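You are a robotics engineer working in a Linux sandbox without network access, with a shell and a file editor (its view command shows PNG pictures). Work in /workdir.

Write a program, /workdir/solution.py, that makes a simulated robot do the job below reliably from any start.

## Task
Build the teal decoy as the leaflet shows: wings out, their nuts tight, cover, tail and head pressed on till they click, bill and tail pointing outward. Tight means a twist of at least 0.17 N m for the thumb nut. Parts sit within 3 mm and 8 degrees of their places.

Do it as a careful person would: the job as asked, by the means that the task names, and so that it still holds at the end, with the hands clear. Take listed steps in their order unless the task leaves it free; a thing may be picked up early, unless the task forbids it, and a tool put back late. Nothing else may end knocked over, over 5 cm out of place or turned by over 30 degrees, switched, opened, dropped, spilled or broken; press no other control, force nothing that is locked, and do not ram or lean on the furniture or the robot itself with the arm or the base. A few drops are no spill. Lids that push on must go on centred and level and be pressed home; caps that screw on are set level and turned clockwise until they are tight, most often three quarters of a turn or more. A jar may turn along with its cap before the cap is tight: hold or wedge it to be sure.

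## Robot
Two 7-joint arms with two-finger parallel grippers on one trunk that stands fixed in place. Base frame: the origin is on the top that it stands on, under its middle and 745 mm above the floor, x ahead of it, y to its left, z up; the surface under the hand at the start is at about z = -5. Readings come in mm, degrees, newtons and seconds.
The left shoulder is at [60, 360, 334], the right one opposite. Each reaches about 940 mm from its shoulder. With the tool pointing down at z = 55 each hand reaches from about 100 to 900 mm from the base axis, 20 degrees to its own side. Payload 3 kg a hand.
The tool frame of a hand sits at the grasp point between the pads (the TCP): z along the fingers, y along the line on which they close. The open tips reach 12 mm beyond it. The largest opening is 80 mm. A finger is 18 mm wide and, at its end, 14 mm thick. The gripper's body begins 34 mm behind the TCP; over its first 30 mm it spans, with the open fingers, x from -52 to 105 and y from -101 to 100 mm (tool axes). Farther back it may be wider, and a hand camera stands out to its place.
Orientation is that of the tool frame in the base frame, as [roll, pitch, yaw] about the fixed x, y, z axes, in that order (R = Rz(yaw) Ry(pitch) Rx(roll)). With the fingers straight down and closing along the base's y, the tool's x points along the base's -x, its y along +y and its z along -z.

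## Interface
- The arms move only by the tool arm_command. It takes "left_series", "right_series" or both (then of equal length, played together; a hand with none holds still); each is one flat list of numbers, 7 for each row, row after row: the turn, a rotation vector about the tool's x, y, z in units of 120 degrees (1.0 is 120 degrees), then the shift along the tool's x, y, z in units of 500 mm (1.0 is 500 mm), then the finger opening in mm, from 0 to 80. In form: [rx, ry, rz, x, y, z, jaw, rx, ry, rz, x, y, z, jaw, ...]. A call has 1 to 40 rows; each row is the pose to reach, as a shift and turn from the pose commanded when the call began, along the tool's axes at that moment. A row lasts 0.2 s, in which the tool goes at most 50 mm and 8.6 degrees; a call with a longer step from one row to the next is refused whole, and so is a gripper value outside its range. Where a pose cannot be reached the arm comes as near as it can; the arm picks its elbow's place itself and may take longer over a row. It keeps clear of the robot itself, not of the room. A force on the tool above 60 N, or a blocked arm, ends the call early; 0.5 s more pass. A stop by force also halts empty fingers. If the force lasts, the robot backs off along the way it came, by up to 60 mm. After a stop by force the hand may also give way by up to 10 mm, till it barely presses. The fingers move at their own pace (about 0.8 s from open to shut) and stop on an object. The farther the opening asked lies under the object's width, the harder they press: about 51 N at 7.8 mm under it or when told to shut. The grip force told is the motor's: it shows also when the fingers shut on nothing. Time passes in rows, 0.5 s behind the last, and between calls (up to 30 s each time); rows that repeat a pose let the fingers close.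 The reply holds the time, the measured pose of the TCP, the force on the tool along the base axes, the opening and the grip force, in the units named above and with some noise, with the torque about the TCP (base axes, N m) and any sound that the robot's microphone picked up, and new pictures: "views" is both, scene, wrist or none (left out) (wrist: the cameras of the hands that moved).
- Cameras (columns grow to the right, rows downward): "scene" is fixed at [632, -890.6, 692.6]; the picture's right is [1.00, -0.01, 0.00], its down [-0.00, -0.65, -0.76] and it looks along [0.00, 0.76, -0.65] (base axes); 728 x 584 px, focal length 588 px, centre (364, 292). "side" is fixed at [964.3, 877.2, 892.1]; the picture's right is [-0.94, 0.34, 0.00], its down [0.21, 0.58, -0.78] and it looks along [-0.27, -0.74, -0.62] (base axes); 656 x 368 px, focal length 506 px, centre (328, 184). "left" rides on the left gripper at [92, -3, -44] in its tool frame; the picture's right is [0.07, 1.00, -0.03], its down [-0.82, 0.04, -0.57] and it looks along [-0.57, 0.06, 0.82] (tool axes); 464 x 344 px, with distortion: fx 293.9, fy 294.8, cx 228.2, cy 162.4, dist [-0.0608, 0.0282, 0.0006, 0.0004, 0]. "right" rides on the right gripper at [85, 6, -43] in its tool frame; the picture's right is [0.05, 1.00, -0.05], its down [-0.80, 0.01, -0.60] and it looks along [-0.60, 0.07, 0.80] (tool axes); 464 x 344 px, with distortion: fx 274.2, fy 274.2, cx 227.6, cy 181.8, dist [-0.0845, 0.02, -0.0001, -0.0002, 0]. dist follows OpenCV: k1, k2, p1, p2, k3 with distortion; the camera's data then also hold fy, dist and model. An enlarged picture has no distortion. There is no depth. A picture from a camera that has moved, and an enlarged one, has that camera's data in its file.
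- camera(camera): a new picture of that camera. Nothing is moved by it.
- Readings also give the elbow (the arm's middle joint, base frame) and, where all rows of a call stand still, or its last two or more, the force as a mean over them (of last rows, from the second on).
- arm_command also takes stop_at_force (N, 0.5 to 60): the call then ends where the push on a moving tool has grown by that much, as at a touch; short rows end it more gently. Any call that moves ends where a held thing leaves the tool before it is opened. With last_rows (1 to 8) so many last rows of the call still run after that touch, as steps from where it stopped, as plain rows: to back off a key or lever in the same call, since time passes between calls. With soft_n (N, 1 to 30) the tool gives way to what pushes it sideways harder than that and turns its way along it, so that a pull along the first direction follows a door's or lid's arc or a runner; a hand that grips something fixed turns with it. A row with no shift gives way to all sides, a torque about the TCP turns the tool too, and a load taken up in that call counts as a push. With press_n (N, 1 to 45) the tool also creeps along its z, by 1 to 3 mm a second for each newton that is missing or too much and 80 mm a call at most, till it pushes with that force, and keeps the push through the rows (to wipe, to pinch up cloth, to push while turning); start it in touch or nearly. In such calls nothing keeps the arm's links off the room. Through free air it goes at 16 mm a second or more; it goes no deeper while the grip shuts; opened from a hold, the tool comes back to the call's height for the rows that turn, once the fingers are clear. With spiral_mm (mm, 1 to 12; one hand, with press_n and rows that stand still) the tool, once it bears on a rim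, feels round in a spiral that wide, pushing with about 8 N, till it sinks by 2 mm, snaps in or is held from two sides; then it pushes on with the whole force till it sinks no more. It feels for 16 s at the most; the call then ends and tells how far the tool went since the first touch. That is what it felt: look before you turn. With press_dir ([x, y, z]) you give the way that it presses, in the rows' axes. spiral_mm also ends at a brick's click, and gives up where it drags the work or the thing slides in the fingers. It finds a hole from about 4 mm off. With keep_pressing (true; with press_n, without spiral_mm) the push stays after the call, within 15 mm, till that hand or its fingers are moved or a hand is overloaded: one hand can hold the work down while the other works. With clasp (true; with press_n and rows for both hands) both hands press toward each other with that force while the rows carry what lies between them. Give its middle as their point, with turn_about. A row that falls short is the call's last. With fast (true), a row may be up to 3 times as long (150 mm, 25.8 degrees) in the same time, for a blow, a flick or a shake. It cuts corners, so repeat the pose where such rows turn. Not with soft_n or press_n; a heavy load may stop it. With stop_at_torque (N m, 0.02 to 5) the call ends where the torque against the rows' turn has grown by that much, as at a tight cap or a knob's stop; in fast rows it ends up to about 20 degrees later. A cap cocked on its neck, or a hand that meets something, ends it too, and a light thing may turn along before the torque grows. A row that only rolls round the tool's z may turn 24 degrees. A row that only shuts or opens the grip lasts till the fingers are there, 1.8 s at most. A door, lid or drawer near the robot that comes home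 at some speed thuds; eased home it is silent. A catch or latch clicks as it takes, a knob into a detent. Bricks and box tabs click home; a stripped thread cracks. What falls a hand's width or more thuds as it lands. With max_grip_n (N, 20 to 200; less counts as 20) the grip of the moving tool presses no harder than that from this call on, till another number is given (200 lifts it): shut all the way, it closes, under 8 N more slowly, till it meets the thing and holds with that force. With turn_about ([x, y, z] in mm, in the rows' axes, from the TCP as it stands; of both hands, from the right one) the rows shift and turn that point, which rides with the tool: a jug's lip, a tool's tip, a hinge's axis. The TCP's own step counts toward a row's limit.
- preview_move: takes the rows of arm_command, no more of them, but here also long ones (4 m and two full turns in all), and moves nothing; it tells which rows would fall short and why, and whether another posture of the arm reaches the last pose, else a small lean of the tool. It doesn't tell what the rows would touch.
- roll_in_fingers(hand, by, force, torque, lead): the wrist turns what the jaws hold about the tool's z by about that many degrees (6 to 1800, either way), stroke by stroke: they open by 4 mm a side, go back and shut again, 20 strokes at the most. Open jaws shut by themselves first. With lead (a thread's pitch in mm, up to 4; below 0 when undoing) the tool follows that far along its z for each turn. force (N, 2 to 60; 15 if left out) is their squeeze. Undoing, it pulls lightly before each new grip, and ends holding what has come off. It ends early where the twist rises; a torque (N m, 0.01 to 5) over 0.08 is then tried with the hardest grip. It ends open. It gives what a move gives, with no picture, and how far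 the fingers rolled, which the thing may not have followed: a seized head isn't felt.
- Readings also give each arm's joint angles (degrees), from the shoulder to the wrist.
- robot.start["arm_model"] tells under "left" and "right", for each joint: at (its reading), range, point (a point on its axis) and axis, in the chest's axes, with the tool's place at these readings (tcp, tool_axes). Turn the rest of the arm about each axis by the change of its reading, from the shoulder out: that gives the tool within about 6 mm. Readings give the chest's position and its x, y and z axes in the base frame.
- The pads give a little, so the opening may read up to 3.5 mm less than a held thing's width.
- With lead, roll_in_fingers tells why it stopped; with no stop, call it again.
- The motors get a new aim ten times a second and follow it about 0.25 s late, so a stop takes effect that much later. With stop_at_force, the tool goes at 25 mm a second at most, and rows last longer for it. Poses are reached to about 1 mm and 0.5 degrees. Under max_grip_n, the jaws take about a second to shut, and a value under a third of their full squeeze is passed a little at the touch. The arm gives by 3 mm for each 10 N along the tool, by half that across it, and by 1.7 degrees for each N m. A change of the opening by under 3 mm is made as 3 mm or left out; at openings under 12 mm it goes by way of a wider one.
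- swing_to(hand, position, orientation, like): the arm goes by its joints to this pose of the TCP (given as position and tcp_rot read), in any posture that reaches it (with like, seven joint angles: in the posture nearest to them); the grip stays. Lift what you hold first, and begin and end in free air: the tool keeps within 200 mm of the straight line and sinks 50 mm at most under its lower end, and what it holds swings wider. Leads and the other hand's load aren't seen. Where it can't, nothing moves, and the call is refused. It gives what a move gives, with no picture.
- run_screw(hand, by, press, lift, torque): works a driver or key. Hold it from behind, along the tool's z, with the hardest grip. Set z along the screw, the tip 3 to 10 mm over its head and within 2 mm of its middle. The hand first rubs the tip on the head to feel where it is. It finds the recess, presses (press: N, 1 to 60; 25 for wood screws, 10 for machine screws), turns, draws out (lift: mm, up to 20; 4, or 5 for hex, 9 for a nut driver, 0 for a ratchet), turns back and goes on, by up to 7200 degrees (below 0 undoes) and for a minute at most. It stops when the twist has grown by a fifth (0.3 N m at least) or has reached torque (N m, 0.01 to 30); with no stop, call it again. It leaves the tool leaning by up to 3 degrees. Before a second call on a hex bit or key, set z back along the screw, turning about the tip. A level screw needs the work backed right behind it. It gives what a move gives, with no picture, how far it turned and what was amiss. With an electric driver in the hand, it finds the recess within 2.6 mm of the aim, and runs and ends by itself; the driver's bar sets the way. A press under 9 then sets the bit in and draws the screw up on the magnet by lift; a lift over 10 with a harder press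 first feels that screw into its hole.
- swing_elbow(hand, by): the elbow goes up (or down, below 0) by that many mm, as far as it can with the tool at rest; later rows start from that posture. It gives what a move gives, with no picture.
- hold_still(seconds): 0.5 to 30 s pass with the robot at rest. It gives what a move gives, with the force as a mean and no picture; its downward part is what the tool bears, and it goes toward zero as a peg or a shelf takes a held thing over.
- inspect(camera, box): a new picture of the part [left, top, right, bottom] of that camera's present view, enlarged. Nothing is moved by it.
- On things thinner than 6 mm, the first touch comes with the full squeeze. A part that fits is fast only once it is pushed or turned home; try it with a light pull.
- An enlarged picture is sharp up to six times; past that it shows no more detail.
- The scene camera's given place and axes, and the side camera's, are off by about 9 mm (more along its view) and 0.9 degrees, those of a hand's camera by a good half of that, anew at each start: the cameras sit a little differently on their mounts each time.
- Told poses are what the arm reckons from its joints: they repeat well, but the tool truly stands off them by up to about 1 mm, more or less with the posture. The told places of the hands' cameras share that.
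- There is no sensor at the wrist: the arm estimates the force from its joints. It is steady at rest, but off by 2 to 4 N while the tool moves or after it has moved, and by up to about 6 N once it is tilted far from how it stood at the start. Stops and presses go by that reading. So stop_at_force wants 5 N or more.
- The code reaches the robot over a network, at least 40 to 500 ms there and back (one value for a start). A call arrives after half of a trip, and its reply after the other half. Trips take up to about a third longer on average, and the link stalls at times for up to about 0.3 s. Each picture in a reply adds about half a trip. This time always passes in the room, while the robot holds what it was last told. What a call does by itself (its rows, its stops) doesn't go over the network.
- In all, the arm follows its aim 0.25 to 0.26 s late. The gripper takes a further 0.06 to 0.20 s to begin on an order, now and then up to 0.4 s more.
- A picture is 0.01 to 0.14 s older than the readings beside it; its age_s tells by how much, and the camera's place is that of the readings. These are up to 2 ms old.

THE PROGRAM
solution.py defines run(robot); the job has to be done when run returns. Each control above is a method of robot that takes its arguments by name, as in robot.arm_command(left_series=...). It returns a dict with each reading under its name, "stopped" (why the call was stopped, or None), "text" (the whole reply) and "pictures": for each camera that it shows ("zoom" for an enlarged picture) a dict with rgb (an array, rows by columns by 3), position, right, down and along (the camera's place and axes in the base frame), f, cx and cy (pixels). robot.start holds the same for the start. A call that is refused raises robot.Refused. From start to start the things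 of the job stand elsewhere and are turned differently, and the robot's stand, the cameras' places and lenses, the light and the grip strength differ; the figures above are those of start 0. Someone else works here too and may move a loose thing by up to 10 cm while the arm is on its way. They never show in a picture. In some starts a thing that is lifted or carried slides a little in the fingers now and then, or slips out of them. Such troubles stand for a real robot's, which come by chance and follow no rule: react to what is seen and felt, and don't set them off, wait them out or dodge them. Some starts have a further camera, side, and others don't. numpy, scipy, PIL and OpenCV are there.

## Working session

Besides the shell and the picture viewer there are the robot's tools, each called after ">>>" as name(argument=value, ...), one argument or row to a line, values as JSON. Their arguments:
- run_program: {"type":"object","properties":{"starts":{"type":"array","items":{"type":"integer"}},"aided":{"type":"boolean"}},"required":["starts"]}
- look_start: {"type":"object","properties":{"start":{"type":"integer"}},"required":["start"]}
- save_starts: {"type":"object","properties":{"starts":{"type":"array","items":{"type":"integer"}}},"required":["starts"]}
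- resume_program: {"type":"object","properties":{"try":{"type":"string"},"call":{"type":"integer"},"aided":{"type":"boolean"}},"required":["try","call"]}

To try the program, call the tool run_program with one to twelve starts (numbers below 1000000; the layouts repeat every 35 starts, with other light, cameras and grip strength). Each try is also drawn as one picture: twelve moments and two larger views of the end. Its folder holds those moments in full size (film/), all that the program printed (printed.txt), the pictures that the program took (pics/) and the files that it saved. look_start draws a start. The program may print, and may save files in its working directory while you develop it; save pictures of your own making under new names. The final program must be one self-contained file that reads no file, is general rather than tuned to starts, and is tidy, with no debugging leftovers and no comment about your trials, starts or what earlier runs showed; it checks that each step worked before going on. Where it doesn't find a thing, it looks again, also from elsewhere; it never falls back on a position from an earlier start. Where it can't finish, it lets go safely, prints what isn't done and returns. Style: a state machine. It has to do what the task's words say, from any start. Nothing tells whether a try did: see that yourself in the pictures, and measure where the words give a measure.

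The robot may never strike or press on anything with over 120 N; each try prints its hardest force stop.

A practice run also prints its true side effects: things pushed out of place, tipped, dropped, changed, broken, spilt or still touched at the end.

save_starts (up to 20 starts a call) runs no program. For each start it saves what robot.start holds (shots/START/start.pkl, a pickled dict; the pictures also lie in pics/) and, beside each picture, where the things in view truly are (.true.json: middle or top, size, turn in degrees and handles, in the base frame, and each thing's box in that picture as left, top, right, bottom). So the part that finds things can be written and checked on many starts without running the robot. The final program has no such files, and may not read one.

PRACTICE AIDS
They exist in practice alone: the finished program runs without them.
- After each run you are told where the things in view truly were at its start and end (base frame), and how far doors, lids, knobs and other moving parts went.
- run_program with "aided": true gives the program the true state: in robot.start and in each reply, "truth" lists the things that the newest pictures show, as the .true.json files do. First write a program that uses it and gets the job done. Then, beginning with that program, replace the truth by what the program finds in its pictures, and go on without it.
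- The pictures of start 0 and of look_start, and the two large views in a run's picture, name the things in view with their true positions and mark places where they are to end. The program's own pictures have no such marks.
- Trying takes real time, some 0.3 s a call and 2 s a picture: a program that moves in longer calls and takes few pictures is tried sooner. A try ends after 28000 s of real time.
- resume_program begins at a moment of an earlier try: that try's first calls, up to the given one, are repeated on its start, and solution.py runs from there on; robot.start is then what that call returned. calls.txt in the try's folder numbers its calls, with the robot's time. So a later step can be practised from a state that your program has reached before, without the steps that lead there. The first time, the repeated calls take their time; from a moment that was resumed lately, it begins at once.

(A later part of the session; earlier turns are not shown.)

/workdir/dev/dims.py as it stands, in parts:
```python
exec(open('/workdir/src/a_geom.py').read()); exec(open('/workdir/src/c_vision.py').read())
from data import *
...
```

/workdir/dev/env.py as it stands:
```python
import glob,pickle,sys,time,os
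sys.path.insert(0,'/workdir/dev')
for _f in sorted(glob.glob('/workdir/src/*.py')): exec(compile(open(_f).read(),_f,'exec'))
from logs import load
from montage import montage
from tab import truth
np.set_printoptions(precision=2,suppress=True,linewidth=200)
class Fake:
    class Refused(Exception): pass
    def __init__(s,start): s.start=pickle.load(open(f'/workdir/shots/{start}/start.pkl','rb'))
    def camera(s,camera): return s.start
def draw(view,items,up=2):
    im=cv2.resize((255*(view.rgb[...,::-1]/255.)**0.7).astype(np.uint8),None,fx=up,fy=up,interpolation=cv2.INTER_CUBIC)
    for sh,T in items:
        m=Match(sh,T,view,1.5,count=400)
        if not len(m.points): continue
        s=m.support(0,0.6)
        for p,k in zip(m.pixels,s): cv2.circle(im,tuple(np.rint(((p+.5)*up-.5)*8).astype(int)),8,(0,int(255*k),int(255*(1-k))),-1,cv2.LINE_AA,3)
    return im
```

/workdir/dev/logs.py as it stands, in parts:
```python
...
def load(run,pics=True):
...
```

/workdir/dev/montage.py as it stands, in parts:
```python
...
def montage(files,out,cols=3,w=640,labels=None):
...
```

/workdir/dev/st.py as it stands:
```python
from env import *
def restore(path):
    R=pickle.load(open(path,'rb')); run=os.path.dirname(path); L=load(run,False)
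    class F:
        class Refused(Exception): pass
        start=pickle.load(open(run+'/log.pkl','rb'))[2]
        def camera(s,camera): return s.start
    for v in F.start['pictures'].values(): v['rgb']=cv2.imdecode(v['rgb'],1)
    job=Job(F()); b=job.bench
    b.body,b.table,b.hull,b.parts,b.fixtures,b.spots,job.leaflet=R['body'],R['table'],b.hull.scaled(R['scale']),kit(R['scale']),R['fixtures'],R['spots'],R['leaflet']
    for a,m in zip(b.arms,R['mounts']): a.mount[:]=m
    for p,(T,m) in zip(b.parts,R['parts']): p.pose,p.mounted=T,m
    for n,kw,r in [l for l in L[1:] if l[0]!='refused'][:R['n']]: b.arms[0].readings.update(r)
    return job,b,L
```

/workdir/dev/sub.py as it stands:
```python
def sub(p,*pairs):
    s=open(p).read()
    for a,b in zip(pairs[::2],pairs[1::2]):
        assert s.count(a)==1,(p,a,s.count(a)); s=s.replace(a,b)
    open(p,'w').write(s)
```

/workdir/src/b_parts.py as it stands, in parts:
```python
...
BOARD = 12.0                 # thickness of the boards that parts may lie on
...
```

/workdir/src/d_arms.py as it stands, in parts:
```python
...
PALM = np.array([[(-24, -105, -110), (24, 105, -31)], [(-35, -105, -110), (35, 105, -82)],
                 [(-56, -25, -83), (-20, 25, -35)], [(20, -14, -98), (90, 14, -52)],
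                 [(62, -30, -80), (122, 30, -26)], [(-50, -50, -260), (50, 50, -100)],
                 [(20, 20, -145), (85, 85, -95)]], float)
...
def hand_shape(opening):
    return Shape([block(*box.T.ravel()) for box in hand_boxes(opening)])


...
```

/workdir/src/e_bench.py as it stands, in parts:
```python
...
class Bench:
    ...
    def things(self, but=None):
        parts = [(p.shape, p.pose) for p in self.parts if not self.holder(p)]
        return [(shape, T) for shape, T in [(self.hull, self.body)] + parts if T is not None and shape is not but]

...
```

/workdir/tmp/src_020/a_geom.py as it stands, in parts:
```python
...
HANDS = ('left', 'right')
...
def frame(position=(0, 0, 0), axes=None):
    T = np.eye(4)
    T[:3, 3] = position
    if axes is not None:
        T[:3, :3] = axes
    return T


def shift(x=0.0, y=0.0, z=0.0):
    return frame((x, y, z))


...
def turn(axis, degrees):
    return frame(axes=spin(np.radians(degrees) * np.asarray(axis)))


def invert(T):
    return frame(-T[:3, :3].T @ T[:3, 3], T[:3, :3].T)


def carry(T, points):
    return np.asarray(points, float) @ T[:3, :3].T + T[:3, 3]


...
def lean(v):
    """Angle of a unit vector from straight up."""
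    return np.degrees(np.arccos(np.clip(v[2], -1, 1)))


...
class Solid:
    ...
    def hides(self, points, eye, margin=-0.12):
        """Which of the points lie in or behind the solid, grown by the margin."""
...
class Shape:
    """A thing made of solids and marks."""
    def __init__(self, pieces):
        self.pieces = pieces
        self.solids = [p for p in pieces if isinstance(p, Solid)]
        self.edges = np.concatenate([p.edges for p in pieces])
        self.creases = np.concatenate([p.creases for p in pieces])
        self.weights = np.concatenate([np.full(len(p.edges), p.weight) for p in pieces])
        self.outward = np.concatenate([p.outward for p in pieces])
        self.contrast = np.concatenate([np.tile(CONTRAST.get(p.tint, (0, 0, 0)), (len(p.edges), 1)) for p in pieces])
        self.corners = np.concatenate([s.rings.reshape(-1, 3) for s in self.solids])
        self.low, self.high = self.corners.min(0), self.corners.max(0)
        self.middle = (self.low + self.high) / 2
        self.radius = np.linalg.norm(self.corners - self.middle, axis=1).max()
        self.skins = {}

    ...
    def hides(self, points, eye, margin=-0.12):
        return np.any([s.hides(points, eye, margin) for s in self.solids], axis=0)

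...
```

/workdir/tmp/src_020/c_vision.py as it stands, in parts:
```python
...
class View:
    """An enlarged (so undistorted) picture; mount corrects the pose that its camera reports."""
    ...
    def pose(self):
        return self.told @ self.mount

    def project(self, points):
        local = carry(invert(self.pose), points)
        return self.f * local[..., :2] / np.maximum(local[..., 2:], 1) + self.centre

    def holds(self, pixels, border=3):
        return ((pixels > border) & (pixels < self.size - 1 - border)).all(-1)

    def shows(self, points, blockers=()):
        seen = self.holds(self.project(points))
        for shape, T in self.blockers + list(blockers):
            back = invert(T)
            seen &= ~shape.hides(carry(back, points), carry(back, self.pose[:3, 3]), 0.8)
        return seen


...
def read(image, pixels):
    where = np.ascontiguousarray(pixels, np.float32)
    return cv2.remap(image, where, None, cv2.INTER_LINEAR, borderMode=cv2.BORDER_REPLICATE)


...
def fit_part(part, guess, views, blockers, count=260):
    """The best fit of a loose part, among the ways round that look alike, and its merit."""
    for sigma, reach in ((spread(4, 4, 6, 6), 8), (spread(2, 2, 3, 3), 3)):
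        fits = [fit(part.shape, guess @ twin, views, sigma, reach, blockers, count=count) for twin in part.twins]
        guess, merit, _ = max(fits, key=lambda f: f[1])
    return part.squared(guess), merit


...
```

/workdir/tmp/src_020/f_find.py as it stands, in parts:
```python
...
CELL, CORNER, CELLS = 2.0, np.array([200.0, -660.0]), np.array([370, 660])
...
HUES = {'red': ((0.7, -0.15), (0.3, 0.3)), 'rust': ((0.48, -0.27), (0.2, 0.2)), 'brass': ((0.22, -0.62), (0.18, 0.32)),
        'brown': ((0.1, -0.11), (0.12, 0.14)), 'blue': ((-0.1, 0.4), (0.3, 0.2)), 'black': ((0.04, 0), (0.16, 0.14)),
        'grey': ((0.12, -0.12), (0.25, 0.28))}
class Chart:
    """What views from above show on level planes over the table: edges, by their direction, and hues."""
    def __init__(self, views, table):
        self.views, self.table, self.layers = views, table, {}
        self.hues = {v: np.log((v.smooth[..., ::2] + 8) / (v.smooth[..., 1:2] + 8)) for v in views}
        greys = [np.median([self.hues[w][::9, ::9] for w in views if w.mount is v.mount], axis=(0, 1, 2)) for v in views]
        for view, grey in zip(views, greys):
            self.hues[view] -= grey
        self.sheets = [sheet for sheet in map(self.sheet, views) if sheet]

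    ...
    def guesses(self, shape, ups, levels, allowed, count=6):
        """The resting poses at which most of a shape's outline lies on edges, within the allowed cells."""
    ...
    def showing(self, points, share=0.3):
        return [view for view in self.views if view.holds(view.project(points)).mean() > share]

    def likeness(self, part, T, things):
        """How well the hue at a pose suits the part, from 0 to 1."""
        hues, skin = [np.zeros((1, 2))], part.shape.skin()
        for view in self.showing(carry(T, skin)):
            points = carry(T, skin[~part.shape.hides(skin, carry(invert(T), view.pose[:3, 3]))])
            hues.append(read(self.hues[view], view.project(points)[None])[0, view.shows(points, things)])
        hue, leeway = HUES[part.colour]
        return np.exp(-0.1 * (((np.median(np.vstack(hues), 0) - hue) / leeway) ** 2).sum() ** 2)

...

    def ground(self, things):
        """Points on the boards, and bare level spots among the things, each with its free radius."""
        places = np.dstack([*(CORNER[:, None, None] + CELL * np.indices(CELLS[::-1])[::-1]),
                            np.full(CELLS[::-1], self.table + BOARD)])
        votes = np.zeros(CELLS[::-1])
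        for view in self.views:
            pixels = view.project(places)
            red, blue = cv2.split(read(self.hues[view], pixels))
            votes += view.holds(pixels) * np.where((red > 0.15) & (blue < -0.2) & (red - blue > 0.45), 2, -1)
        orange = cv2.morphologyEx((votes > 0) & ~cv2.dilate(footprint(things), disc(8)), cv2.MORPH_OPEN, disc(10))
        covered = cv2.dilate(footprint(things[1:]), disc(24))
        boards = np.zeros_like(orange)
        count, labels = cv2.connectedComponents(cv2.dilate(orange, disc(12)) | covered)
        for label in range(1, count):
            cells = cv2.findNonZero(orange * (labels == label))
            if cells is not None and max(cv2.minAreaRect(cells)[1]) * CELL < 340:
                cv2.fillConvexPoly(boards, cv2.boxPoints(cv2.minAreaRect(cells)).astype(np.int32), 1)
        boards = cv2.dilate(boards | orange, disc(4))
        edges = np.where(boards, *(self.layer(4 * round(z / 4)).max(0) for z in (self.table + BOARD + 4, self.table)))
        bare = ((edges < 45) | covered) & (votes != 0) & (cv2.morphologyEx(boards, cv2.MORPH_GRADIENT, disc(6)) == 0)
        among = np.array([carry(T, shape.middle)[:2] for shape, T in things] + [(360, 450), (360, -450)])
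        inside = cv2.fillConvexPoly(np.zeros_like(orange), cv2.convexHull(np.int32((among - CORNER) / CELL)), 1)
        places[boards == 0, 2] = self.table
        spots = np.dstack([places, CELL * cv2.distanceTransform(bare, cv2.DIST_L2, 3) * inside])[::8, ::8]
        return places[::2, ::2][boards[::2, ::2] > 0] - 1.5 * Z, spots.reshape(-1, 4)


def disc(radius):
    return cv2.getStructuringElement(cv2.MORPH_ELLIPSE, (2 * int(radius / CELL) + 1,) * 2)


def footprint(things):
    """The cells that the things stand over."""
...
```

>>> run_program(
  starts=[44,42,48,53],
)

```text
start 44: the program ran to its end; ended at 2044 s after 583 calls; force stops 0; side effects: none; picture: runs/023_start44/film.png
truly, at the start (base frame, mm): teal decoy body middle [446.0, 45.0, 47.0], turned -179.0 degrees; decoy battery pack middle [598.0, 245.0, 39.0], turned -12.0 degrees; wing motor middle [598.0, 433.0, 33.0], turned 96.0 degrees; remote receiver middle [580.0, 383.0, 28.0], turned -50.0 degrees; decoy wing middle [537.0, -337.0, 16.0], turned -104.0 degrees; decoy wing middle [501.0, -196.0, 15.0], turned -106.0 degrees; back cover middle [533.0, 309.0, 22.0], turned 120.0 degrees; thumb nut middle [681.0, -229.0, 18.0], turned 48.0 degrees; thumb nut middle [681.0, -372.0, 18.0], turned 92.0 degrees; decoy tail middle [435.0, 410.0, 26.0], turned -17.0 degrees; decoy head middle [487.0, 219.0, 18.0], turned -94.0 degrees; wing board middle [553.0, -292.0, 8.0], turned 88.0 degrees; orange parts board middle [528.0, 336.0, 4.0], turned 87.0 degrees; decoy leaflet middle [175.0, 11.0, 131.0], turned 94.0 degrees
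truly, at the end (base frame, mm): teal decoy body middle [445.0, 42.0, 47.0], turned -180.0 degrees; decoy battery pack middle [472.0, 42.0, 52.0], turned 0.0 degrees; wing motor middle [436.0, 42.0, 58.0], turned 180.0 degrees; remote receiver middle [407.0, 42.0, 63.0], turned -180.0 degrees; decoy wing middle [445.0, -74.0, 77.0], turned 180.0 degrees; decoy wing middle [445.0, 158.0, 77.0], turned 180.0 degrees; back cover middle [444.0, 42.0, 75.0], turned 0.0 degrees; thumb nut middle [453.0, -2.0, 91.0], turned 127.0 degrees; thumb nut middle [452.0, 86.0, 91.0], turned -171.0 degrees; decoy tail middle [333.0, 42.0, 78.0], turned -180.0 degrees; decoy head middle [496.0, 213.0, 18.0], turned -110.0 degrees; orange t-shirt middle [488.0, 698.0, 26.0], its own corners (two of the hem, then the upper outer ends) [[538.0, 572.0, 0.0], [500.0, 797.0, 0.0], [395.0, 689.0, 2.0], [448.0, 619.0, -1.0]], the middle of its top edge [409.0, 720.0, 11.0], 18% lying open; orange parts board middle [528.0, 336.0, 4.0], turned 87.0 degrees; wing board middle [553.0, -292.0, 8.0], turned 88.0 degrees
troubles 3 | Not done: head | real 1897 cpu 203

start 42: the program ran to its end; ended at 1175 s after 561 calls; force stops 0; side effects: none; picture: runs/023_start42/film.png
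truly, at the start (base frame, mm): teal decoy body middle [602.0, -20.0, 44.0], turned 19.0 degrees; decoy battery pack middle [629.0, 192.0, 35.0], turned 80.0 degrees; wing motor middle [675.0, 326.0, 29.0], turned 118.0 degrees; remote receiver middle [581.0, 355.0, 25.0], turned 165.0 degrees; decoy wing middle [546.0, -305.0, 15.0], turned -80.0 degrees; decoy wing middle [573.0, -199.0, 14.0], turned 70.0 degrees; back cover middle [515.0, 142.0, 14.0], turned 10.0 degrees; thumb nut middle [733.0, -244.0, 7.0], turned 82.0 degrees; thumb nut middle [666.0, -297.0, 15.0], turned -1.0 degrees; decoy tail middle [456.0, 312.0, 22.0], turned 58.0 degrees; decoy head middle [467.0, 236.0, 25.0], turned -17.0 degrees; wing board middle [583.0, -268.0, 5.0], turned 83.0 degrees; orange parts board middle [548.0, 269.0, 1.0], turned 80.0 degrees
truly, at the end (base frame, mm): teal decoy body middle [602.0, -20.0, 44.0], turned 19.0 degrees; decoy battery pack middle [576.0, -29.0, 48.0], turned 19.0 degrees; wing motor middle [610.0, -17.0, 54.0], turned 19.0 degrees; remote receiver middle [637.0, -7.0, 59.0], turned 19.0 degrees; decoy wing middle [564.0, 89.0, 70.0], turned 19.0 degrees; decoy wing middle [360.0, -403.0, 0.0], turned -90.0 degrees; back cover middle [603.0, -19.0, 71.0], turned -161.0 degrees; thumb nut middle [739.0, -297.0, 8.0], turned -100.0 degrees; thumb nut middle [666.0, -297.0, 15.0], turned -1.0 degrees; decoy tail middle [456.0, 312.0, 22.0], turned 58.0 degrees; decoy head middle [467.0, 236.0, 25.0], turned -17.0 degrees; orange t-shirt middle [477.0, 679.0, 23.0], its own corners (two of the hem, then the upper outer ends) [[532.0, 555.0, -3.0], [487.0, 778.0, -3.0], [386.0, 667.0, -1.0], [440.0, 599.0, -4.0]], the middle of its top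 edge [398.0, 698.0, 8.0], 18% lying open; orange parts board middle [548.0, 269.0, 1.0], turned 80.0 degrees; wing board middle [583.0, -268.0, 5.0], turned 83.0 degrees
troubles 9 | Not done: left wing, right nut, left nut, tail, head | real 1072 cpu 191

start 48: the program ran to its end; ended at 1763 s after 507 calls; force stops 0; side effects: none; picture: runs/023_start48/film.png
truly, at the start (base frame, mm): teal decoy body middle [490.0, -19.0, 41.0], turned 77.0 degrees; decoy battery pack middle [672.0, 186.0, 33.0], turned -102.0 degrees; wing motor middle [726.0, 259.0, 27.0], turned -51.0 degrees; remote receiver middle [655.0, 331.0, 22.0], turned -105.0 degrees; decoy wing middle [517.0, -321.0, 9.0], turned -88.0 degrees; decoy wing middle [683.0, -208.0, 4.0], turned 160.0 degrees; back cover middle [589.0, 249.0, 17.0], turned 108.0 degrees; thumb nut middle [628.0, -347.0, 11.0], turned 21.0 degrees; thumb nut middle [645.0, -457.0, 0.0], turned 151.0 degrees; decoy tail middle [514.0, 322.0, 20.0], turned -105.0 degrees; decoy head middle [473.0, 233.0, 23.0], turned 18.0 degrees; orange parts board middle [599.0, 260.0, -1.0], turned 90.0 degrees; wing board middle [542.0, -302.0, 1.0], turned 81.0 degrees; decoy leaflet middle [187.0, -84.0, 126.0], turned 93.0 degrees
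truly, at the end (base frame, mm): teal decoy body middle [487.0, -21.0, 41.0], turned 64.0 degrees; decoy battery pack middle [475.0, -44.0, 46.0], turned -116.0 degrees; wing motor middle [490.0, -13.0, 52.0], turned -116.0 degrees; remote receiver middle [503.0, 13.0, 56.0], turned -116.0 degrees; decoy wing middle [384.0, 30.0, 71.0], turned 64.0 degrees; decoy wing middle [590.0, -70.0, 71.0], turned 64.0 degrees; back cover middle [487.0, -20.0, 68.0], turned 64.0 degrees; thumb nut middle [522.0, -46.0, 85.0], turned 125.0 degrees; thumb nut middle [445.0, -9.0, 85.0], turned 131.0 degrees; decoy tail middle [535.0, 78.0, 72.0], turned 64.0 degrees; decoy head middle [442.0, -113.0, 88.0], turned 64.0 degrees; orange t-shirt middle [561.0, 636.0, 21.0], its own corners (two of the hem, then the upper outer ends) [[600.0, 507.0, -5.0], [582.0, 734.0, -6.0], [468.0, 635.0, -3.0], [514.0, 561.0, -6.0]], the middle of its top edge [484.0, 665.0, 6.0], 18% lying open; wing board middle [542.0, -302.0, 1.0], turned 81.0 degrees; orange parts board middle [599.0, 260.0, -1.0], turned 90.0 degrees
troubles 2 | The decoy is built. | real 1720 cpu 115

start 53: the program ran to its end; ended at 1208 s after 482 calls; force stops 0; side effects: none; picture: runs/023_start53/film.png
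truly, at the start (base frame, mm): teal decoy body middle [476.0, 86.0, 39.0], turned 92.0 degrees; decoy battery pack middle [653.0, 225.0, 32.0], turned 167.0 degrees; wing motor middle [682.0, 472.0, 14.0], turned 98.0 degrees; remote receiver middle [644.0, 268.0, 22.0], turned -123.0 degrees; decoy wing middle [576.0, -267.0, 9.0], turned -84.0 degrees; decoy wing middle [548.0, -139.0, 9.0], turned 85.0 degrees; back cover middle [577.0, 362.0, 16.0], turned 15.0 degrees; thumb nut middle [746.0, -158.0, -1.0], turned -179.0 degrees; thumb nut middle [720.0, -286.0, -1.0], turned -38.0 degrees; decoy tail middle [470.0, 402.0, 19.0], turned 71.0 degrees; decoy head middle [487.0, 271.0, 22.0], turned -14.0 degrees; wing board middle [582.0, -187.0, 1.0], turned 103.0 degrees; orange parts board middle [559.0, 338.0, -2.0], turned 79.0 degrees; decoy leaflet middle [203.0, -2.0, 125.0], turned 86.0 degrees
truly, at the end (base frame, mm): teal decoy body middle [476.0, 86.0, 39.0], turned 92.0 degrees; decoy battery pack middle [477.0, 59.0, 44.0], turned 92.0 degrees; wing motor middle [682.0, 472.0, 14.0], turned 98.0 degrees; remote receiver middle [644.0, 268.0, 22.0], turned -123.0 degrees; decoy wing middle [576.0, -267.0, 9.0], turned -84.0 degrees; decoy wing middle [548.0, -139.0, 9.0], turned 85.0 degrees; back cover middle [577.0, 362.0, 16.0], turned 15.0 degrees; thumb nut middle [746.0, -158.0, -1.0], turned -179.0 degrees; thumb nut middle [720.0, -286.0, -1.0], turned -38.0 degrees; decoy tail middle [470.0, 402.0, 19.0], turned 71.0 degrees; decoy head middle [487.0, 271.0, 22.0], turned -14.0 degrees; orange t-shirt middle [493.0, 749.0, 20.0], its own corners (two of the hem, then the upper outer ends) [[548.0, 625.0, -6.0], [502.0, 848.0, -6.0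], [401.0, 736.0, -4.0], [456.0, 668.0, -7.0]], the middle of its top edge [414.0, 768.0, 5.0], 18% lying open; orange parts board middle [559.0, 338.0, -2.0], turned 79.0 degrees
troubles 9 | Not done: motor, receiver, cover, right wing, left wing, right nut, left nut, tail, head | real 1183 cpu 357
```

```bash
cd /workdir && cat > dev/tr.sh <<'E'
#!/bin/bash
# compact trace from the first trouble on
f=runs/$1/out.txt
n=$(grep -n -m1 -E "^Trouble|^SHOVE" $f | cut -d: -f1)
tail -n +$((n-${2:-6})) $f | grep -v -E "body merit|body anew|stopped in row|^CHOOSE|^SEARCH" | grep -v -E "^   found" | cut -c1-${4:-150} | head -${3:-40}
E
chmod +x dev/tr.sh; dev/tr.sh 023_start44 6 45; echo ======; dev/tr.sh 023_start42 8 50; echo =====;  dev/tr.sh 023_start53 4 14; echo ====; grep -B4 -A1 Trouble runs/023_start48/out.txt | cut -c1-150
```

```text
   check 0.56 [-0.12  0.16  0.42  0.18 -0.2   0.19]
EXAMINE head  #334 t=1398
   examined 0.68 [486.17 219.22  18.9 ] 93.2
PLAN head  #338 t=1410
SHOVE head  #338 t=1410
RECOVER head  #343 t=1432
EXAMINE head  #383 t=1504
   examined 0.66 [502.67 203.04  18.1 ] 93.7
PLAN head  #387 t=1523
SHOVE head  #387 t=1523
RECOVER head  #392 t=1552
EXAMINE head  #433 t=1628
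   examined 0.65 [484.35 224.52  19.25] 93.4
PLAN head  #437 t=1646
SHOVE head  #437 t=1646
RECOVER head  #442 t=1671
EXAMINE head  #483 t=1744
   examined 0.65 [495.41 212.51  18.99] 93.4
PLAN head  #487 t=1763
SHOVE head  #487 t=1763
Trouble: there is no way to handle the head
RECOVER head  #487 t=1763
EXAMINE head  #529 t=1866
   examined 0.66 [495.31 212.49  19.24] 93.4
PLAN head  #533 t=1884
SHOVE head  #533 t=1884
Trouble: there is no way to handle the head
RECOVER head  #533 t=1884
EXAMINE head  #575 t=1988
   examined 0.72 [495.42 212.61  18.77] 93.4
PLAN head  #579 t=2005
SHOVE head  #579 t=2005
Trouble: there is no way to handle the head
GIVE_UP head  #579 t=2005
Not done: head
======
EXAMINE left nut  #189 t=462
   examined 0.67 [ 732.32 -244.44    7.21] 90.0
PLAN left nut  #195 t=483
   plan True [('right', 1.5, 4.6, 15), ('right', 7.1, 1.6, 45)]
PICK left nut  #195 t=483
   last look 0.07 [ 1.04  0.32 -0.09 -0.    0.    0.03]
Trouble: the left nut is not where it was
RECOVER left nut  #197 t=489
EXAMINE right wing  #240 t=557
   examined 0.78 [ 546.11 -305.16   15.69] 0.2
PLAN right wing  #244 t=592
   plan False [('right', 0.9, 6.0, 0), ('right', 1.1, 3.5, 0)]
PICK right wing  #244 t=592
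   last look 0.75 [-0.35 -0.1  -0.13  0.04  0.03 -0.05]
   took 25.9 26.7 [-0.4  0.1 -0.8] [0.1  0.15]
   lifted [ 1.5 -0.5 -1.7]
ALIGN right wing  #253 t=614
   held merit 0.67 0.66 [-0.33 -0.08  0.16 -0.25 -0.06  0.24]
SEAT right wing  #258 t=628
   short -0.5 [-1.2  0.  -0.7] [ 0.6   0.14 -0.48]
CHECK right wing  #261 t=636
   check 0.68 [ 0.28 -0.4   0.47 -3.42 -0.29 -0.12]
EXAMINE left wing  #266 t=652
Trouble: the right camera has no place to look from
RECOVER left wing  #266 t=652
EXAMINE left wing  #306 t=717
Trouble: the right camera has no place to look from
RECOVER left wing  #306 t=717
EXAMINE left wing  #349 t=791
Trouble: the right camera has no place to look from
RECOVER left wing  #349 t=791
EXAMINE left wing  #391 t=867
Trouble: the right camera has no place to look from
RECOVER left wing  #391 t=867
EXAMINE left wing  #433 t=940
Trouble: the right camera has no place to look from
RECOVER left wing  #433 t=940
EXAMINE left wing  #475 t=1012
Trouble: the right camera has no place to look from
RECOVER left wing  #475 t=1012
EXAMINE left wing  #517 t=1086
Trouble: the right camera has no place to look from
RECOVER left wing  #517 t=1086
EXAMINE left wing  #560 t=1159
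Trouble: the right camera has no place to look from
GIVE_UP left wing  #560 t=1159
Not done: left wing, right nut, left nut, tail, head
=====
   check 0.77 [ 0.11 -0.14  0.14 -0.5   0.32 -0.51]
Trouble: the motor is not found
RECOVER motor  #86 t=211
EXAMINE motor  #127 t=278
   examined 0.34 [471.79 112.49  75.17] 2.9
   examined 0.25 [471.46 118.49  67.94] 172.1
Trouble: the motor is not where it was
RECOVER motor  #134 t=333
EXAMINE motor  #176 t=402
   examined 0.36 [482.21  78.33  73.07] 7.5
   examined 0.27 [481.24  76.47  67.69] 5.1
Trouble: the motor is not where it was
RECOVER motor  #183 t=456
EXAMINE motor  #226 t=530
====
PLAN battery  #71 t=188
   plan False [('left', 0.3, 34.8, 0), ('left', 1.3, 2.6, 0)]
PICK battery  #71 t=188
   last look 0.11 [-2.98  0.59  0.02  0.    0.    0.62]
Trouble: the battery is not where it was
RECOVER battery  #73 t=194
--
   took 22.4 24.1 [-0.2  2.   0.7] [0.89 0.31]
   lifted [-0.8  0.2 -3. ]
ALIGN left nut  #339 t=1138
      [340 arm_command] stopped in row 7 (right hand): the held thing left the tool; the commanded pose is now the measured one
Trouble: the left nut slipped out of the right hand
RECOVER left nut  #340 t=1140
```

```bash
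cd /workdir && grep "found" runs/023_start53/out.txt | head -21 | cut -c1-80; ls runs/023_start53/film runs/023_start44/film | tr '\n' ' '; cat dev/t9.py dev/sv.py; cat dev/montage.py
```

```text
   found right wing 0.75 [ 576.97 -267.62    8.31] 4
   found left wing 0.75 [ 548.3  -139.09    8.44] 3
   found cover 0.80 [577.22 361.8   15.89] 2
   found head 0.69 [487.82 270.62  20.88] 93
   found tail 0.70 [470.13 402.05  17.12] 0
   found battery 0.57 [653.64 225.12  30.22] 0
   found motor 0.33 [ 501.04 -295.78    1.79] 86
   found receiver 0.55 [644.38 267.98  20.11] 1
   found right nut 0.64 [ 720.39 -285.86   -0.73] 2
   found left nut 0.57 [ 746.44 -158.2    -4.89] 1
Trouble: the motor is not found
   found right wing 0.76 [ 576.85 -267.53    8.18] 4
   found left wing 0.75 [ 548.27 -139.05    8.61] 3
   found cover 0.80 [577.16 361.73  16.33] 2
   found head 0.68 [487.88 270.58  20.96] 93
   found tail 0.71 [470.15 401.97  17.3 ] 0
   found receiver 0.57 [644.32 268.    20.49] 1
   found right nut 0.64 [ 720.37 -285.79   -0.61] 2
   found left nut 0.58 [ 746.12 -158.19    0.23] 178
   found motor 0.49 [473.34 120.18  69.56] 171
   found right wing 0.76 [ 576.79 -267.36    8.09] 3
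runs/023_start44/film: 00_0s.png 01_32s.png 02_91s.png 03_171s.png 04_250s.png 05_408s.png 06_580s.png 07_1020s.png 08_1218s.png 09_1428s.png 10_1790s.png 11_2044s.png  runs/023_start53/film: 00_0s.png 01_27s.png 02_58s.png 03_109s.png 04_177s.png 05_232s.png 06_314s.png 07_394s.png 08_522s.png 09_765s.png 10_979s.png 11_1208s.png from sv import *
cal=pickle.load(open('tmp/cal2.pkl','rb')); OUT={}; FOUND={}
for run in RUNS:
    S,M,V=survey_data(run); B,k,M0=cal[run]
    for h in M: M[h][:]=M0[h]
    V=V[:24]; table=B[2,3]-DECK*k; ch=Chart(V,table); things=[(body_shape().scaled(k),B)]
    t0=time.time(); txt=[]; FOUND[run]={}
    for p in sorted(kit(k),key=lambda p:-p.shape.radius):
        T,m=ch.find(p,p.ups,[table,table+BOARD],things,1-footprint(things)); things.append((p.shape,T)); FOUND[run][p.name]=T
        c=carry(T,p.shape.middle); t=nearest(S,p.name,c); e=np.linalg.norm(c-t['centre']); dt=lean(T[:3,2])-t['tilt']; dy=wrap(heading(T[:3,0])-t['yaw'],180) if t['tilt']<30 and 'nut' not in p.name else 0
        OUT.setdefault(p.name.split()[-1],[]).append(m)
        if e>2.5 or abs(dt)>3 or abs(dy)>3: txt.append('%s m%.2f e%.0f dt%.0f dy%.0f'%(p.name,m,e,dt,dy))
    print(run[-7:],'%.0fs'%(time.time()-t0),txt)
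    for p in kit(k):
        if 'left' not in p.name: OUT.setdefault(p.name.split()[-1]+' false',[]).append(ch.find(p,p.ups,[table,table+BOARD],things,1-footprint(things))[1])
for n in sorted(OUT): print(n,np.array(OUT[n]))
pass
from env import *
def survey_data(run):
    L=load(run); S=L[0][2]; rd=dict(S); M={h:np.eye(4) for h in HANDS}; V=[]
    for n,kw,r in L[1:]:
        rd.update(r)
        if n=='inspect':
            h=kw['camera']; T=frame(rd[h+'_position'],Rotation.from_euler('xyz',rd[h+'_tcp_rot'],degrees=True).as_matrix())
            v=View(r['pictures']['zoom'],M[h],[(Shape(hand_shape(round(rd[h+'_width'])).pieces[len(PALM):]),T)]); v.hand=h; V.append(v)
    return S,M,V
RUNS=sorted(glob.glob('/workdir/runs/01[12]_*'))
KEY={'battery':'battery','motor':'motor','receiver':'receiver','cover':'cover','wing':'decoy wing','nut':'nut','tail':'tail','head':'head'}
def nearest(S,name,c):
    return min([t for t in S['truth'] if KEY[name.split()[-1]] in t['name']],key=lambda t:np.linalg.norm(c-t['centre']))
import sys,cv2,numpy as np
def montage(files,out,cols=3,w=640,labels=None):
    ims=[]
    for i,f in enumerate(files):
        im=cv2.imread(f) if isinstance(f,str) else f
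        im=cv2.resize(im,(w,int(im.shape[0]*w/im.shape[1])),interpolation=cv2.INTER_AREA if w<im.shape[1] else cv2.INTER_CUBIC)
        lab=labels[i] if labels else (f[-40:] if isinstance(f,str) else str(i))
        cv2.putText(im,lab,(4,14),0,0.45,(0,255,255),1)
        ims.append(im)
    h=max(i.shape[0] for i in ims)
    rows=(len(ims)+cols-1)//cols
    M=np.zeros((rows*h,cols*w,3),np.uint8)
    for i,im in enumerate(ims):
        M[(i//cols)*h:(i//cols)*h+im.shape[0],(i%cols)*w:(i%cols+1)*w]=im
    cv2.imwrite(out,M)
if __name__=='__main__':
    montage(sys.argv[4:],sys.argv[1],int(sys.argv[2]),int(sys.argv[3]))
```

```bash
cd /workdir && sed -n '1,/^def fit_part/p' src/c_vision.py
```

```text
# ---------------------------------------------------------------- fitting shapes to pictures

class View:
    """An enlarged (so undistorted) picture; mount corrects the pose that its camera reports."""

    def __init__(self, picture, mount, blockers=()):
        self.rgb, self.mount, self.blockers = picture['rgb'], mount, list(blockers)
        self.told = camera_pose(picture)
        self.f, self.centre = picture['f'], np.array([picture['cx'], picture['cy']]) - 0.5
        self.size = np.array(self.rgb.shape[1::-1])
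        self.smooth = cv2.GaussianBlur(self.rgb.astype(np.float32), (0, 0), 0.9)

    @property
    def pose(self):
        return self.told @ self.mount

    def project(self, points):
        local = carry(invert(self.pose), points)
        return self.f * local[..., :2] / np.maximum(local[..., 2:], 1) + self.centre

    def holds(self, pixels, border=3):
        return ((pixels > border) & (pixels < self.size - 1 - border)).all(-1)

    def shows(self, points, blockers=()):
        seen = self.holds(self.project(points))
        for shape, T in self.blockers + list(blockers):
            back = invert(T)
            seen &= ~shape.hides(carry(back, points), carry(back, self.pose[:3, 3]), 0.8)
        return seen


def camera_pose(picture):
    axes = np.array([picture['right'], picture['down'], picture['along']]).T
    return frame(picture['position'], Rotation.from_matrix(axes).as_matrix())


def read(image, pixels):
    where = np.ascontiguousarray(pixels, np.float32)
    return cv2.remap(image, where, None, cv2.INTER_LINEAR, borderMode=cv2.BORDER_REPLICATE)


class Match:
    """For samples of a shape's outline, the picture's edges that run alike within reach (mm)."""

    def __init__(self, shape, T, view, reach, blockers=(), count=260):
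        self.view = view
        camera = view.pose
        index, fraction, weights, outward = shape.outline(carry(invert(T), camera[:3, 3]), count)
        points = carry(T, shape.on_edges(index, fraction))
        seen = view.shows(points, blockers)
        self.share = seen.mean() if len(seen) else 0.0
        self.index, self.fraction, self.weights = index[seen], fraction[seen], weights[seen]
        self.points = points = points[seen]
        if len(points) == 0:
            return
        self.pixels = view.project(points)
        tangent = unit(view.project(carry(T, shape.on_edges(self.index, self.fraction + 0.01))) - self.pixels)
        self.across = across = tangent @ [[0, 1], [-1, 0]]
        local = carry(invert(camera), points)
        self.pixel = np.median(local[:, 2]) / view.f
        self.normals = np.c_[across, -(across * local[:, :2]).sum(1) / local[:, 2]] @ camera[:3, :3].T
        half = int(np.ceil(reach / self.pixel)) + 3
        steps = np.arange(-half, half + 1)
        where = self.pixels[:, None] + steps[:, None] * across[:, None]
        lanes = np.array([read(view.smooth, where + t * tangent[:, None]) for t in (-3, -1.5, 0, 1.5, 3)])
        profile = np.average(lanes, 0, (1, 2, 2, 2, 1))
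        rise = np.gradient(profile, axis=1)
        steep, stray = (rise ** 2).sum(-1), (((lanes[-1] - lanes[0]) / 6) ** 2).sum(-1)
        inside = shape.contrast[self.index] * np.sign((outward[seen] @ T[:3, :3].T * self.normals).sum(1))[:, None]
        fitting = np.where((rise * inside[:, None]).sum(-1) > 0, 0.3, 1)
        slope = np.sqrt(steep)
        before, here, after = slope[:, :-2], slope[:, 1:-1], slope[:, 2:]
        floor = 1.6 + 0.012 * profile.mean(-1)
        strength = (steep / (steep + floor ** 2) * (0.7 + 0.3 * slope / (slope + 8))
                    * (steep / (steep + stray + 1e-6)) ** 6 * fitting * view.holds(where, 1))[:, 1:-1]
        strength = strength * ((here >= before) & (here > after))
        place = steps[1:-1] + 0.5 * (after - before) / np.maximum(2 * here - before - after, 1e-6)
        best = np.argsort(-strength, axis=1)[:, :min(6, half)]
        self.strengths = np.take_along_axis(strength, best, 1)
        self.offsets = np.clip(np.take_along_axis(place, best, 1), -half, half) * local[:, 2:] / view.f

    def slope_of(self, origin):
        """How the samples move across their edges with a twist about the origin."""
        return np.c_[self.normals, np.cross(self.points - origin, self.normals)]

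    def support(self, moved=0.0, within=0.3):
        width = np.hypot(within, self.pixel) * np.where(self.weights < 0.5, 2, 1)
        miss = (self.offsets - np.reshape(moved, (-1, 1))) / width[:, None]
        return (self.strengths * np.exp(-0.5 * miss ** 2)).max(1)


def agree(matches, J, sigma, drift, reach, search):
    """The step of the unknowns that lays most samples on edges, given their spread and drift so far."""
    columns = min(m.offsets.shape[1] for m in matches)
    offsets = np.vstack([m.offsets[:, :columns] for m in matches])
    strengths = np.vstack([m.strengths[:, :columns] for m in matches])
    weights = np.concatenate([m.weights for m in matches])
    pixel = np.concatenate([np.full(len(m.points), m.pixel) for m in matches])

    def settle(step, widths):
        for width in widths:
            width = np.hypot(width, 0.7 * pixel)
            miss = offsets - (J @ step)[:, None]
            odds = strengths ** 2 * np.exp(-0.5 * (miss / width[:, None]) ** 2)
            total = odds.sum(1)
            trust = weights * odds.max(1) / (odds.max(1) + 0.15) / (3 * width ** 2)
            goal = (odds * offsets).sum(1) / (total + 1e-9)
            step = np.linalg.solve(J.T * trust @ J + np.diag(sigma ** -2.0),
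                                   J.T @ (trust * goal) - drift / sigma ** 2)
        merit = (np.sqrt(weights) * odds.max(1)).sum() - (((step + drift) / sigma) ** 2).sum()
        return merit, step

    widths = reach * np.array([0.5, 0.35, 0.25, 0.18, 0.12, 0.08, 0.08])
    results = [settle(np.zeros(len(sigma)), widths), settle(np.zeros(len(sigma)), widths[3:])]
    if search:
        scatter = np.linalg.inv(J.T @ J / len(J) / (0.3 * reach) ** 2 + np.diag(sigma ** -2.0))
        trials = np.random.default_rng(0).standard_normal((1500, len(sigma))) @ np.linalg.cholesky(scatter).T
        grid = np.linspace(-1.5 * reach, 1.5 * reach, 49)
        table = (strengths[:, None] * np.exp(-0.5 * ((offsets[:, None] - grid[:, None]) / (0.12 * reach)) ** 2)).max(2)
        cells = np.clip(np.rint(trials @ J.T / (grid[1] - grid[0])).astype(int) + 24, 0, 48)
        merits = table[np.arange(len(J)), cells] @ np.sqrt(weights)
        results += [settle(trials[k], widths[3:]) for k in np.argsort(-merits)[:6]]
    return max(results, key=lambda r: r[0])[1]


ARM_ERROR = spread(0.35, 0.35, 0.06, 0.06)


def fit(shape, guess, views, sigma, reach=6.0, blockers=(), slack=1.0, mount_sigma=None, count=260):
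    """Lays a shape on the pictures' edges; gives its pose, the share of its outline found, and its scale.

    Each picture may be off by the arm's error (times slack).  With mount_sigma the cameras' mounts are
    corrected in place and the shape's scale is found too.
    """
    centre = frame(shape.middle)
    start = guess @ centre
    T, scale, sized = start, 1.0, shape
    mounts = list({id(v.mount): v.mount for v in views}.values()) if mount_sigma is not None else []
    stations = list({tuple(np.round(v.told[:3, 3] / 4)) for v in views})
    slack = slack if len(stations) > 1 else 1e-3
    reaches = [reach, max(reach / 2, 2.0), 2.0, 1.5] if reach > 2 else [reach, 1.5]
    for k, reach in enumerate(reaches):
        pose = T @ frame(-sized.middle)
        matches = [Match(sized, pose, v, reach + slack, blockers, count) for v in views]
        matches = [m for m in matches if len(m.points) > 8]
        if not matches:
            return guess, 0.0, 1.0
        blocks = []
        for m in matches:
            camera = m.view.pose
            of_camera = -m.slope_of(camera[:3, 3])
            of_mount = np.c_[of_camera[:, :3] @ camera[:3, :3], of_camera[:, 3:] @ camera[:3, :3]]
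            station = tuple(np.round(m.view.told[:3, 3] / 4))
            blocks.append(np.hstack([m.slope_of(T[:3, 3]), (m.normals * (m.points - T[:3, 3])).sum(1)[:, None]]
                                    + [of_mount * (m.view.mount is mount) for mount in mounts]
                                    + [of_camera * (station == s) for s in stations]))
        sigmas = np.r_[sigma, 0.03 if mounts else 1e-6, np.ravel([mount_sigma] * len(mounts)),
                       np.tile(slack * ARM_ERROR, len(stations))]
        drift = np.r_[twist_between(start, T), scale - 1, np.ravel([twist_between(np.eye(4), m) for m in mounts]),
                      np.zeros(6 * len(stations))]
        step = agree(matches, np.vstack(blocks), sigmas, drift, reach, search=reach > 2)
        T = nudge(T, step[:6])
        for j, mount in enumerate(mounts):
            mount[:] = mount @ nudge(np.eye(4), step[7 + 6 * j:13 + 6 * j])
        if mounts:
            scale *= 1 + step[6]
            sized = shape.scaled(scale)
    found = np.concatenate([m.support(J @ step) for m, J in zip(matches, blocks)])
    weights = np.sqrt(np.concatenate([m.weights for m in matches]))
    return T @ frame(-sized.middle), found @ weights / (weights.sum() + 3), scale


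def fit_part(part, guess, views, blockers, count=260):
```

```bash
cd /workdir && cat > dev/t27.py <<'E'
from st import *
from sv import survey_data
run=sys.argv[1]; st=sorted(glob.glob(run+'/state_*'),key=lambda s:int(s.split('_')[-1][:-4]))[0]
job,b,L=restore(st); del L
def first_views(run,mounts,count=24):
    f=open(run+'/log.pkl','rb'); rd={}; V=[]
    while len(V)<count:
        n,kw,r=pickle.load(f); rd.update(r)
        if n=='inspect':
            h=kw['camera']; P=r['pictures']['zoom']; P['rgb']=cv2.imdecode(P['rgb'],1); T=frame(rd[h+'_position'],Rotation.from_euler('xyz',rd[h+'_tcp_rot'],degrees=True).as_matrix())
            V.append(View(P,mounts[HANDS.index(h)],[(Shape(hand_shape(80).pieces[len(PALM):]),T)]))
    return V
V=first_views(run,[a.mount for a in b.arms]); ch=Chart(V,b.table); p=b.parts[1]
G=shift(682,472,b.table)@turn(Z,98); S=ch.showing(carry(G,p.shape.corners)); T,m=fit_part(p,G,S,b.things(),count=110); print(len(S),m,ch.likeness(p,T,b.things()),carry(T,p.shape.middle),lean(T[:3,2]))
print([carry(g,p.shape.middle).round() for g in ch.guesses(p.shape,p.ups,[b.table,b.table+BOARD],1-footprint(b.things()),12)])
montage([draw(v,[(p.shape,T)],1) for v in S],'tmp/v.png',3,420)
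E
python3 dev/t27.py runs/023_start53
```

```text
3 0.3748176245112707 0.9352246903839789 [682.07 471.87  11.99] 2.6726973186758847
[array([ 498., -298.,    4.]), array([640., 260.,  13.]), array([ 494., -270.,    7.]), array([636., 260.,  25.]), array([ 464., -138.,    7.]), array([ 478., -156.,   25.]), array([438., 270.,   4.]), array([ 494., -294.,    4.]), array([ 478., -156.,   19.]), array([630., 232.,  25.]), array([ 478., -156.,   13.]), array([ 478., -156.,    7.])]
```

View /workdir/tmp/v.png

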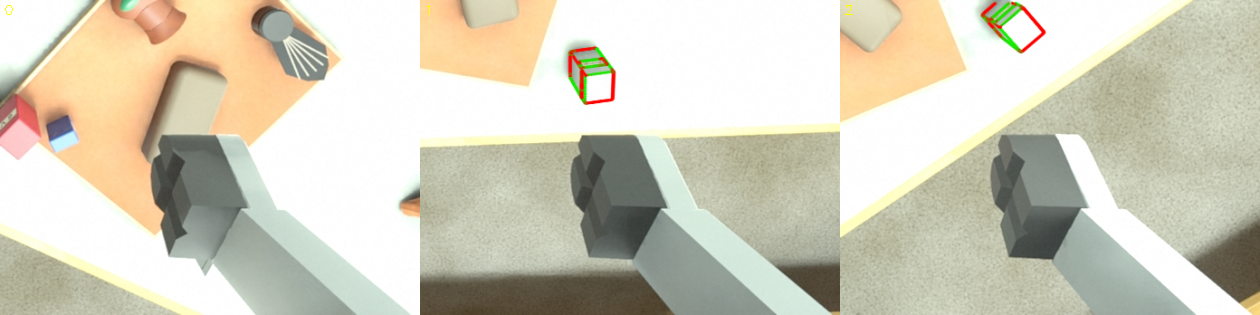

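```bash
cd /workdir && python3 - <<'E'
import sys; sys.path.insert(0,'dev')
from sub import sub
sub('src/f_find.py','''        self.hues = {v: np.log((v.smooth[..., ::2] + 8) / (v.smooth[..., 1:2] + 8)) for v in views}
''','''        self.hues = {v: np.log((v.smooth[..., ::2] + 8) / (v.smooth[..., 1:2] + 8)) for v in views}
        self.whites = {v: np.percentile([w.smooth[::9, ::9, 1] for w in views if w.mount is v.mount], 75) for v in views}
''')
s=open('src/f_find.py').read()
i=s.index('    def likeness('); j=s.index('    def ground(')
s=s[:i]+'''    def tinged(self, part, view, pixels):
        """Which of the pixels have about the part's hue and stand out from the table."""
        (hue, leeway), hues = HUES[part.colour], read(self.hues[view], pixels)
        bare = (read(view.smooth, pixels)[..., 1] > 0.85 * self.whites[view]) & (abs(hues).max(-1) < 0.15)
        return (np.linalg.norm((hues - hue) / leeway, axis=-1) < 1.3) & ~bare

    def blots(self, part):
        """The cells near which every view shows something of the part's colour."""
        places, kept = cell_places(self.table + BOARD), np.ones(CELLS[::-1], np.uint8)
        for view in self.views:
            pixels = view.project(places)
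            blots = np.uint8(self.tinged(part, view, pixels) | ~view.holds(pixels))
            kept &= cv2.dilate(cv2.erode(blots, disc(2)), disc(20))
        return kept

    def likeness(self, part, T, things):
        """How well the colours at a pose suit the part, from 0 to 1."""
        hues, tinged, skin = [np.zeros((1, 2))], [[0]], part.shape.skin()
        for view in self.showing(carry(T, skin)):
            points = carry(T, skin[~part.shape.hides(skin, carry(invert(T), view.pose[:3, 3]))])
            pixels, seen = view.project(points)[None], view.shows(points, things)
            hues.append(read(self.hues[view], pixels)[0, seen])
            tinged.append(self.tinged(part, view, pixels)[0, seen])
        hue, leeway = HUES[part.colour]
        miss = (((np.median(np.vstack(hues), 0) - hue) / leeway) ** 2).sum()
        self.share = np.concatenate(tinged).mean()  # DEV
        return np.exp(-0.1 * miss ** 2) * min(1, 0.4 + 2.4 * np.concatenate(tinged).mean())

    def find(self, part, ups, levels, things, allowed):
        """The pose of a part that the views bear out best, and how well; if edges fail, its colour leads."""
        found = [(None, 0.0)]
        for by_colour in (False, True):
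            if max(merit for _, merit in found) > 0.5:
                break
            for guess in self.guesses(part.shape, ups, levels, allowed & self.blots(part) if by_colour else allowed):
                T, merit = fit_part(part, guess, self.showing(carry(guess, part.shape.corners)), things, count=110)
                found.append((T, merit * self.likeness(part, T, things)))
        return max(found, key=lambda f: f[1])

'''+s[j:]
open('src/f_find.py','w').write(s)
sub('src/f_find.py','''        places = np.dstack([*(CORNER[:, None, None] + CELL * np.indices(CELLS[::-1])[::-1]),
                            np.full(CELLS[::-1], self.table + BOARD)])
        votes = np.zeros(CELLS[::-1])
''','''        places, votes = cell_places(self.table + BOARD), np.zeros(CELLS[::-1])
''','''def disc(radius):''','''def cell_places(z):
    return np.dstack([*(CORNER[:, None, None] + CELL * np.indices(CELLS[::-1])[::-1]), np.full(CELLS[::-1], z)])


def disc(radius):''')
sub('src/c_vision.py','''        rise = np.gradient(profile, axis=1)
''','''        self.weights = self.weights * np.where(shape.pale & (profile[:, half].min(1) > GLARE), 0.1, 1)
        rise = np.gradient(profile, axis=1)
''','''class View:''','''GLARE = 245   # brightness from which on the edges of a pale thing are lost against the table


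class View:''')
sub('src/a_geom.py','''        self.corners = np.concatenate([s.rings.reshape(-1, 3) for s in self.solids])
''','''        self.pale = all(s.tint == 'grey' for s in self.solids)
        self.corners = np.concatenate([s.rings.reshape(-1, 3) for s in self.solids])
''')
E
cat > dev/t28.py <<'E'
from st import *
def first_views(run,mounts,count=24):
    f=open(run+'/log.pkl','rb'); rd={}; V=[]
    while len(V)<count:
        n,kw,r=pickle.load(f); rd.update(r)
        if n=='inspect':
            h=kw['camera']; P=r['pictures']['zoom']; P['rgb']=cv2.imdecode(P['rgb'],1); T=frame(rd[h+'_position'],Rotation.from_euler('xyz',rd[h+'_tcp_rot'],degrees=True).as_matrix())
            V.append(View(P,mounts[HANDS.index(h)],[(Shape(hand_shape(80).pieces[len(PALM):]),T)]))
    return V
def setup(run):
    st=sorted(glob.glob(run+'/state_*'),key=lambda s:int(s.split('_')[-1][:-4]))[0]
    job,b,L=restore(st); return job,b,Chart(first_views(run,[a.mount for a in b.arms]),b.table)
if __name__=='__main__':
  for run in [r for a in sys.argv[1:] for r in sorted(glob.glob('runs/'+a+'*'))]:
    job,b,ch=setup(run); out=[]
    for p in b.parts:
        if p.pose is not None: ch.likeness(p,p.pose,b.things(p.shape)); out.append('%2.0f'%(100*ch.share))
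        else: out.append('--')
    p=b.parts[1]; th=b.things(p.shape); lv=[b.table,b.table+BOARD]; t=time.time()
    T,m=ch.find(p,p.ups,lv,th,1-footprint(th)); c=carry(T,p.shape.middle); ch.likeness(p,T,th); sh=ch.share
    d=np.linalg.norm(c-carry(p.pose,p.shape.middle)) if p.pose is not None else c
    B=ch.blots(p); i,j=np.rint((c[:2]-CORNER)/CELL).astype(int)
    th.append((p.shape,T)); F,f=ch.find(p,p.ups,lv,th,1-footprint(th))
    print(run[5:],' '.join(out),'| motor %.2f share %.2f'%(m,sh),np.round(d,1),'blot',B[j,i],'false %.2f'%f,carry(F,p.shape.middle).round(),'white',sorted({int(w) for w in ch.whites.values()}),flush=True)
    if '53' in run: cv2.imwrite('tmp/v.png',(B*200+footprint(th)*55).T[::-1,::-1])
E
(python3 dev/t28.py 022 020_start14 020_start7 > tmp/a.txt 2>&1 &); python3 dev/t28.py 023 019_start8 019_start20; sleep 20; cat tmp/a.txt
```

```text
023_start42 90 58 72 67 57 54 63 58 63 85 | motor 0.49 share 0.58 0.3 blot 1 false 0.33 [ 490. -173.    6.] white [137, 165]
023_start44 93 44 58 55 62 48 44 46 68 68 | motor 0.54 share 0.44 0.0 blot 1 false 0.50 [500. 209.  12.] white [162, 181]
023_start48 82 37 67 64 60 66 41 47 74 66 | motor 0.55 share 0.37 0.0 blot 1 false 0.26 [480. 188.   8.] white [165, 197]
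023_start53 40 -- 58 63 70 65 64 46 61 83 | motor 0.33 share 0.52 [ 501.  -295.8    1.8] blot 1 false 0.33 [438. 273.  -0.] white [214, 254]
019_start8 60 70 84 69 71 56 59 63 58 60 | motor 0.51 share 0.74 1.0 blot 1 false 0.28 [ 438. -217.   31.] white [187, 222]
019_start20 89 56 67 80 71 64 58 69 79 67 | motor 0.53 share 0.56 0.1 blot 1 false 0.34 [ 438. -263.   -3.] white [162, 226]
022_start12 91 47 88 74 68 50 59 48 69 75 | motor 0.61 share 0.47 0.0 blot 1 false 0.32 [ 572. -292.   10.] white [140, 186]
022_start22 85 62 69 66 70 60 54 61 67 65 | motor 0.52 share 0.62 0.0 blot 1 false 0.27 [ 616. -226.   12.] white [134, 178]
022_start5 72 64 73 88 54 55 49 65 57 59 | motor 0.52 share 0.59 1.8 blot 1 false 0.32 [ 587. -271.    2.] white [156, 239]
022_start9 79 42 71 71 52 43 31 30 70 71 | motor 0.58 share 0.42 0.0 blot 1 false 0.47 [489. 210.  12.] white [179, 184]
020_start14 57 67 90 71 68 70 55 60 67 87 | motor 0.52 share 0.67 0.0 blot 1 false 0.44 [634. 504.  13.] white [204, 212]
020_start7 75 55 70 92 65 65 59 53 62 82 | motor 0.54 share 0.55 0.1 blot 1 false 0.23 [ 485. -177.   16.] white [165, 212]
```

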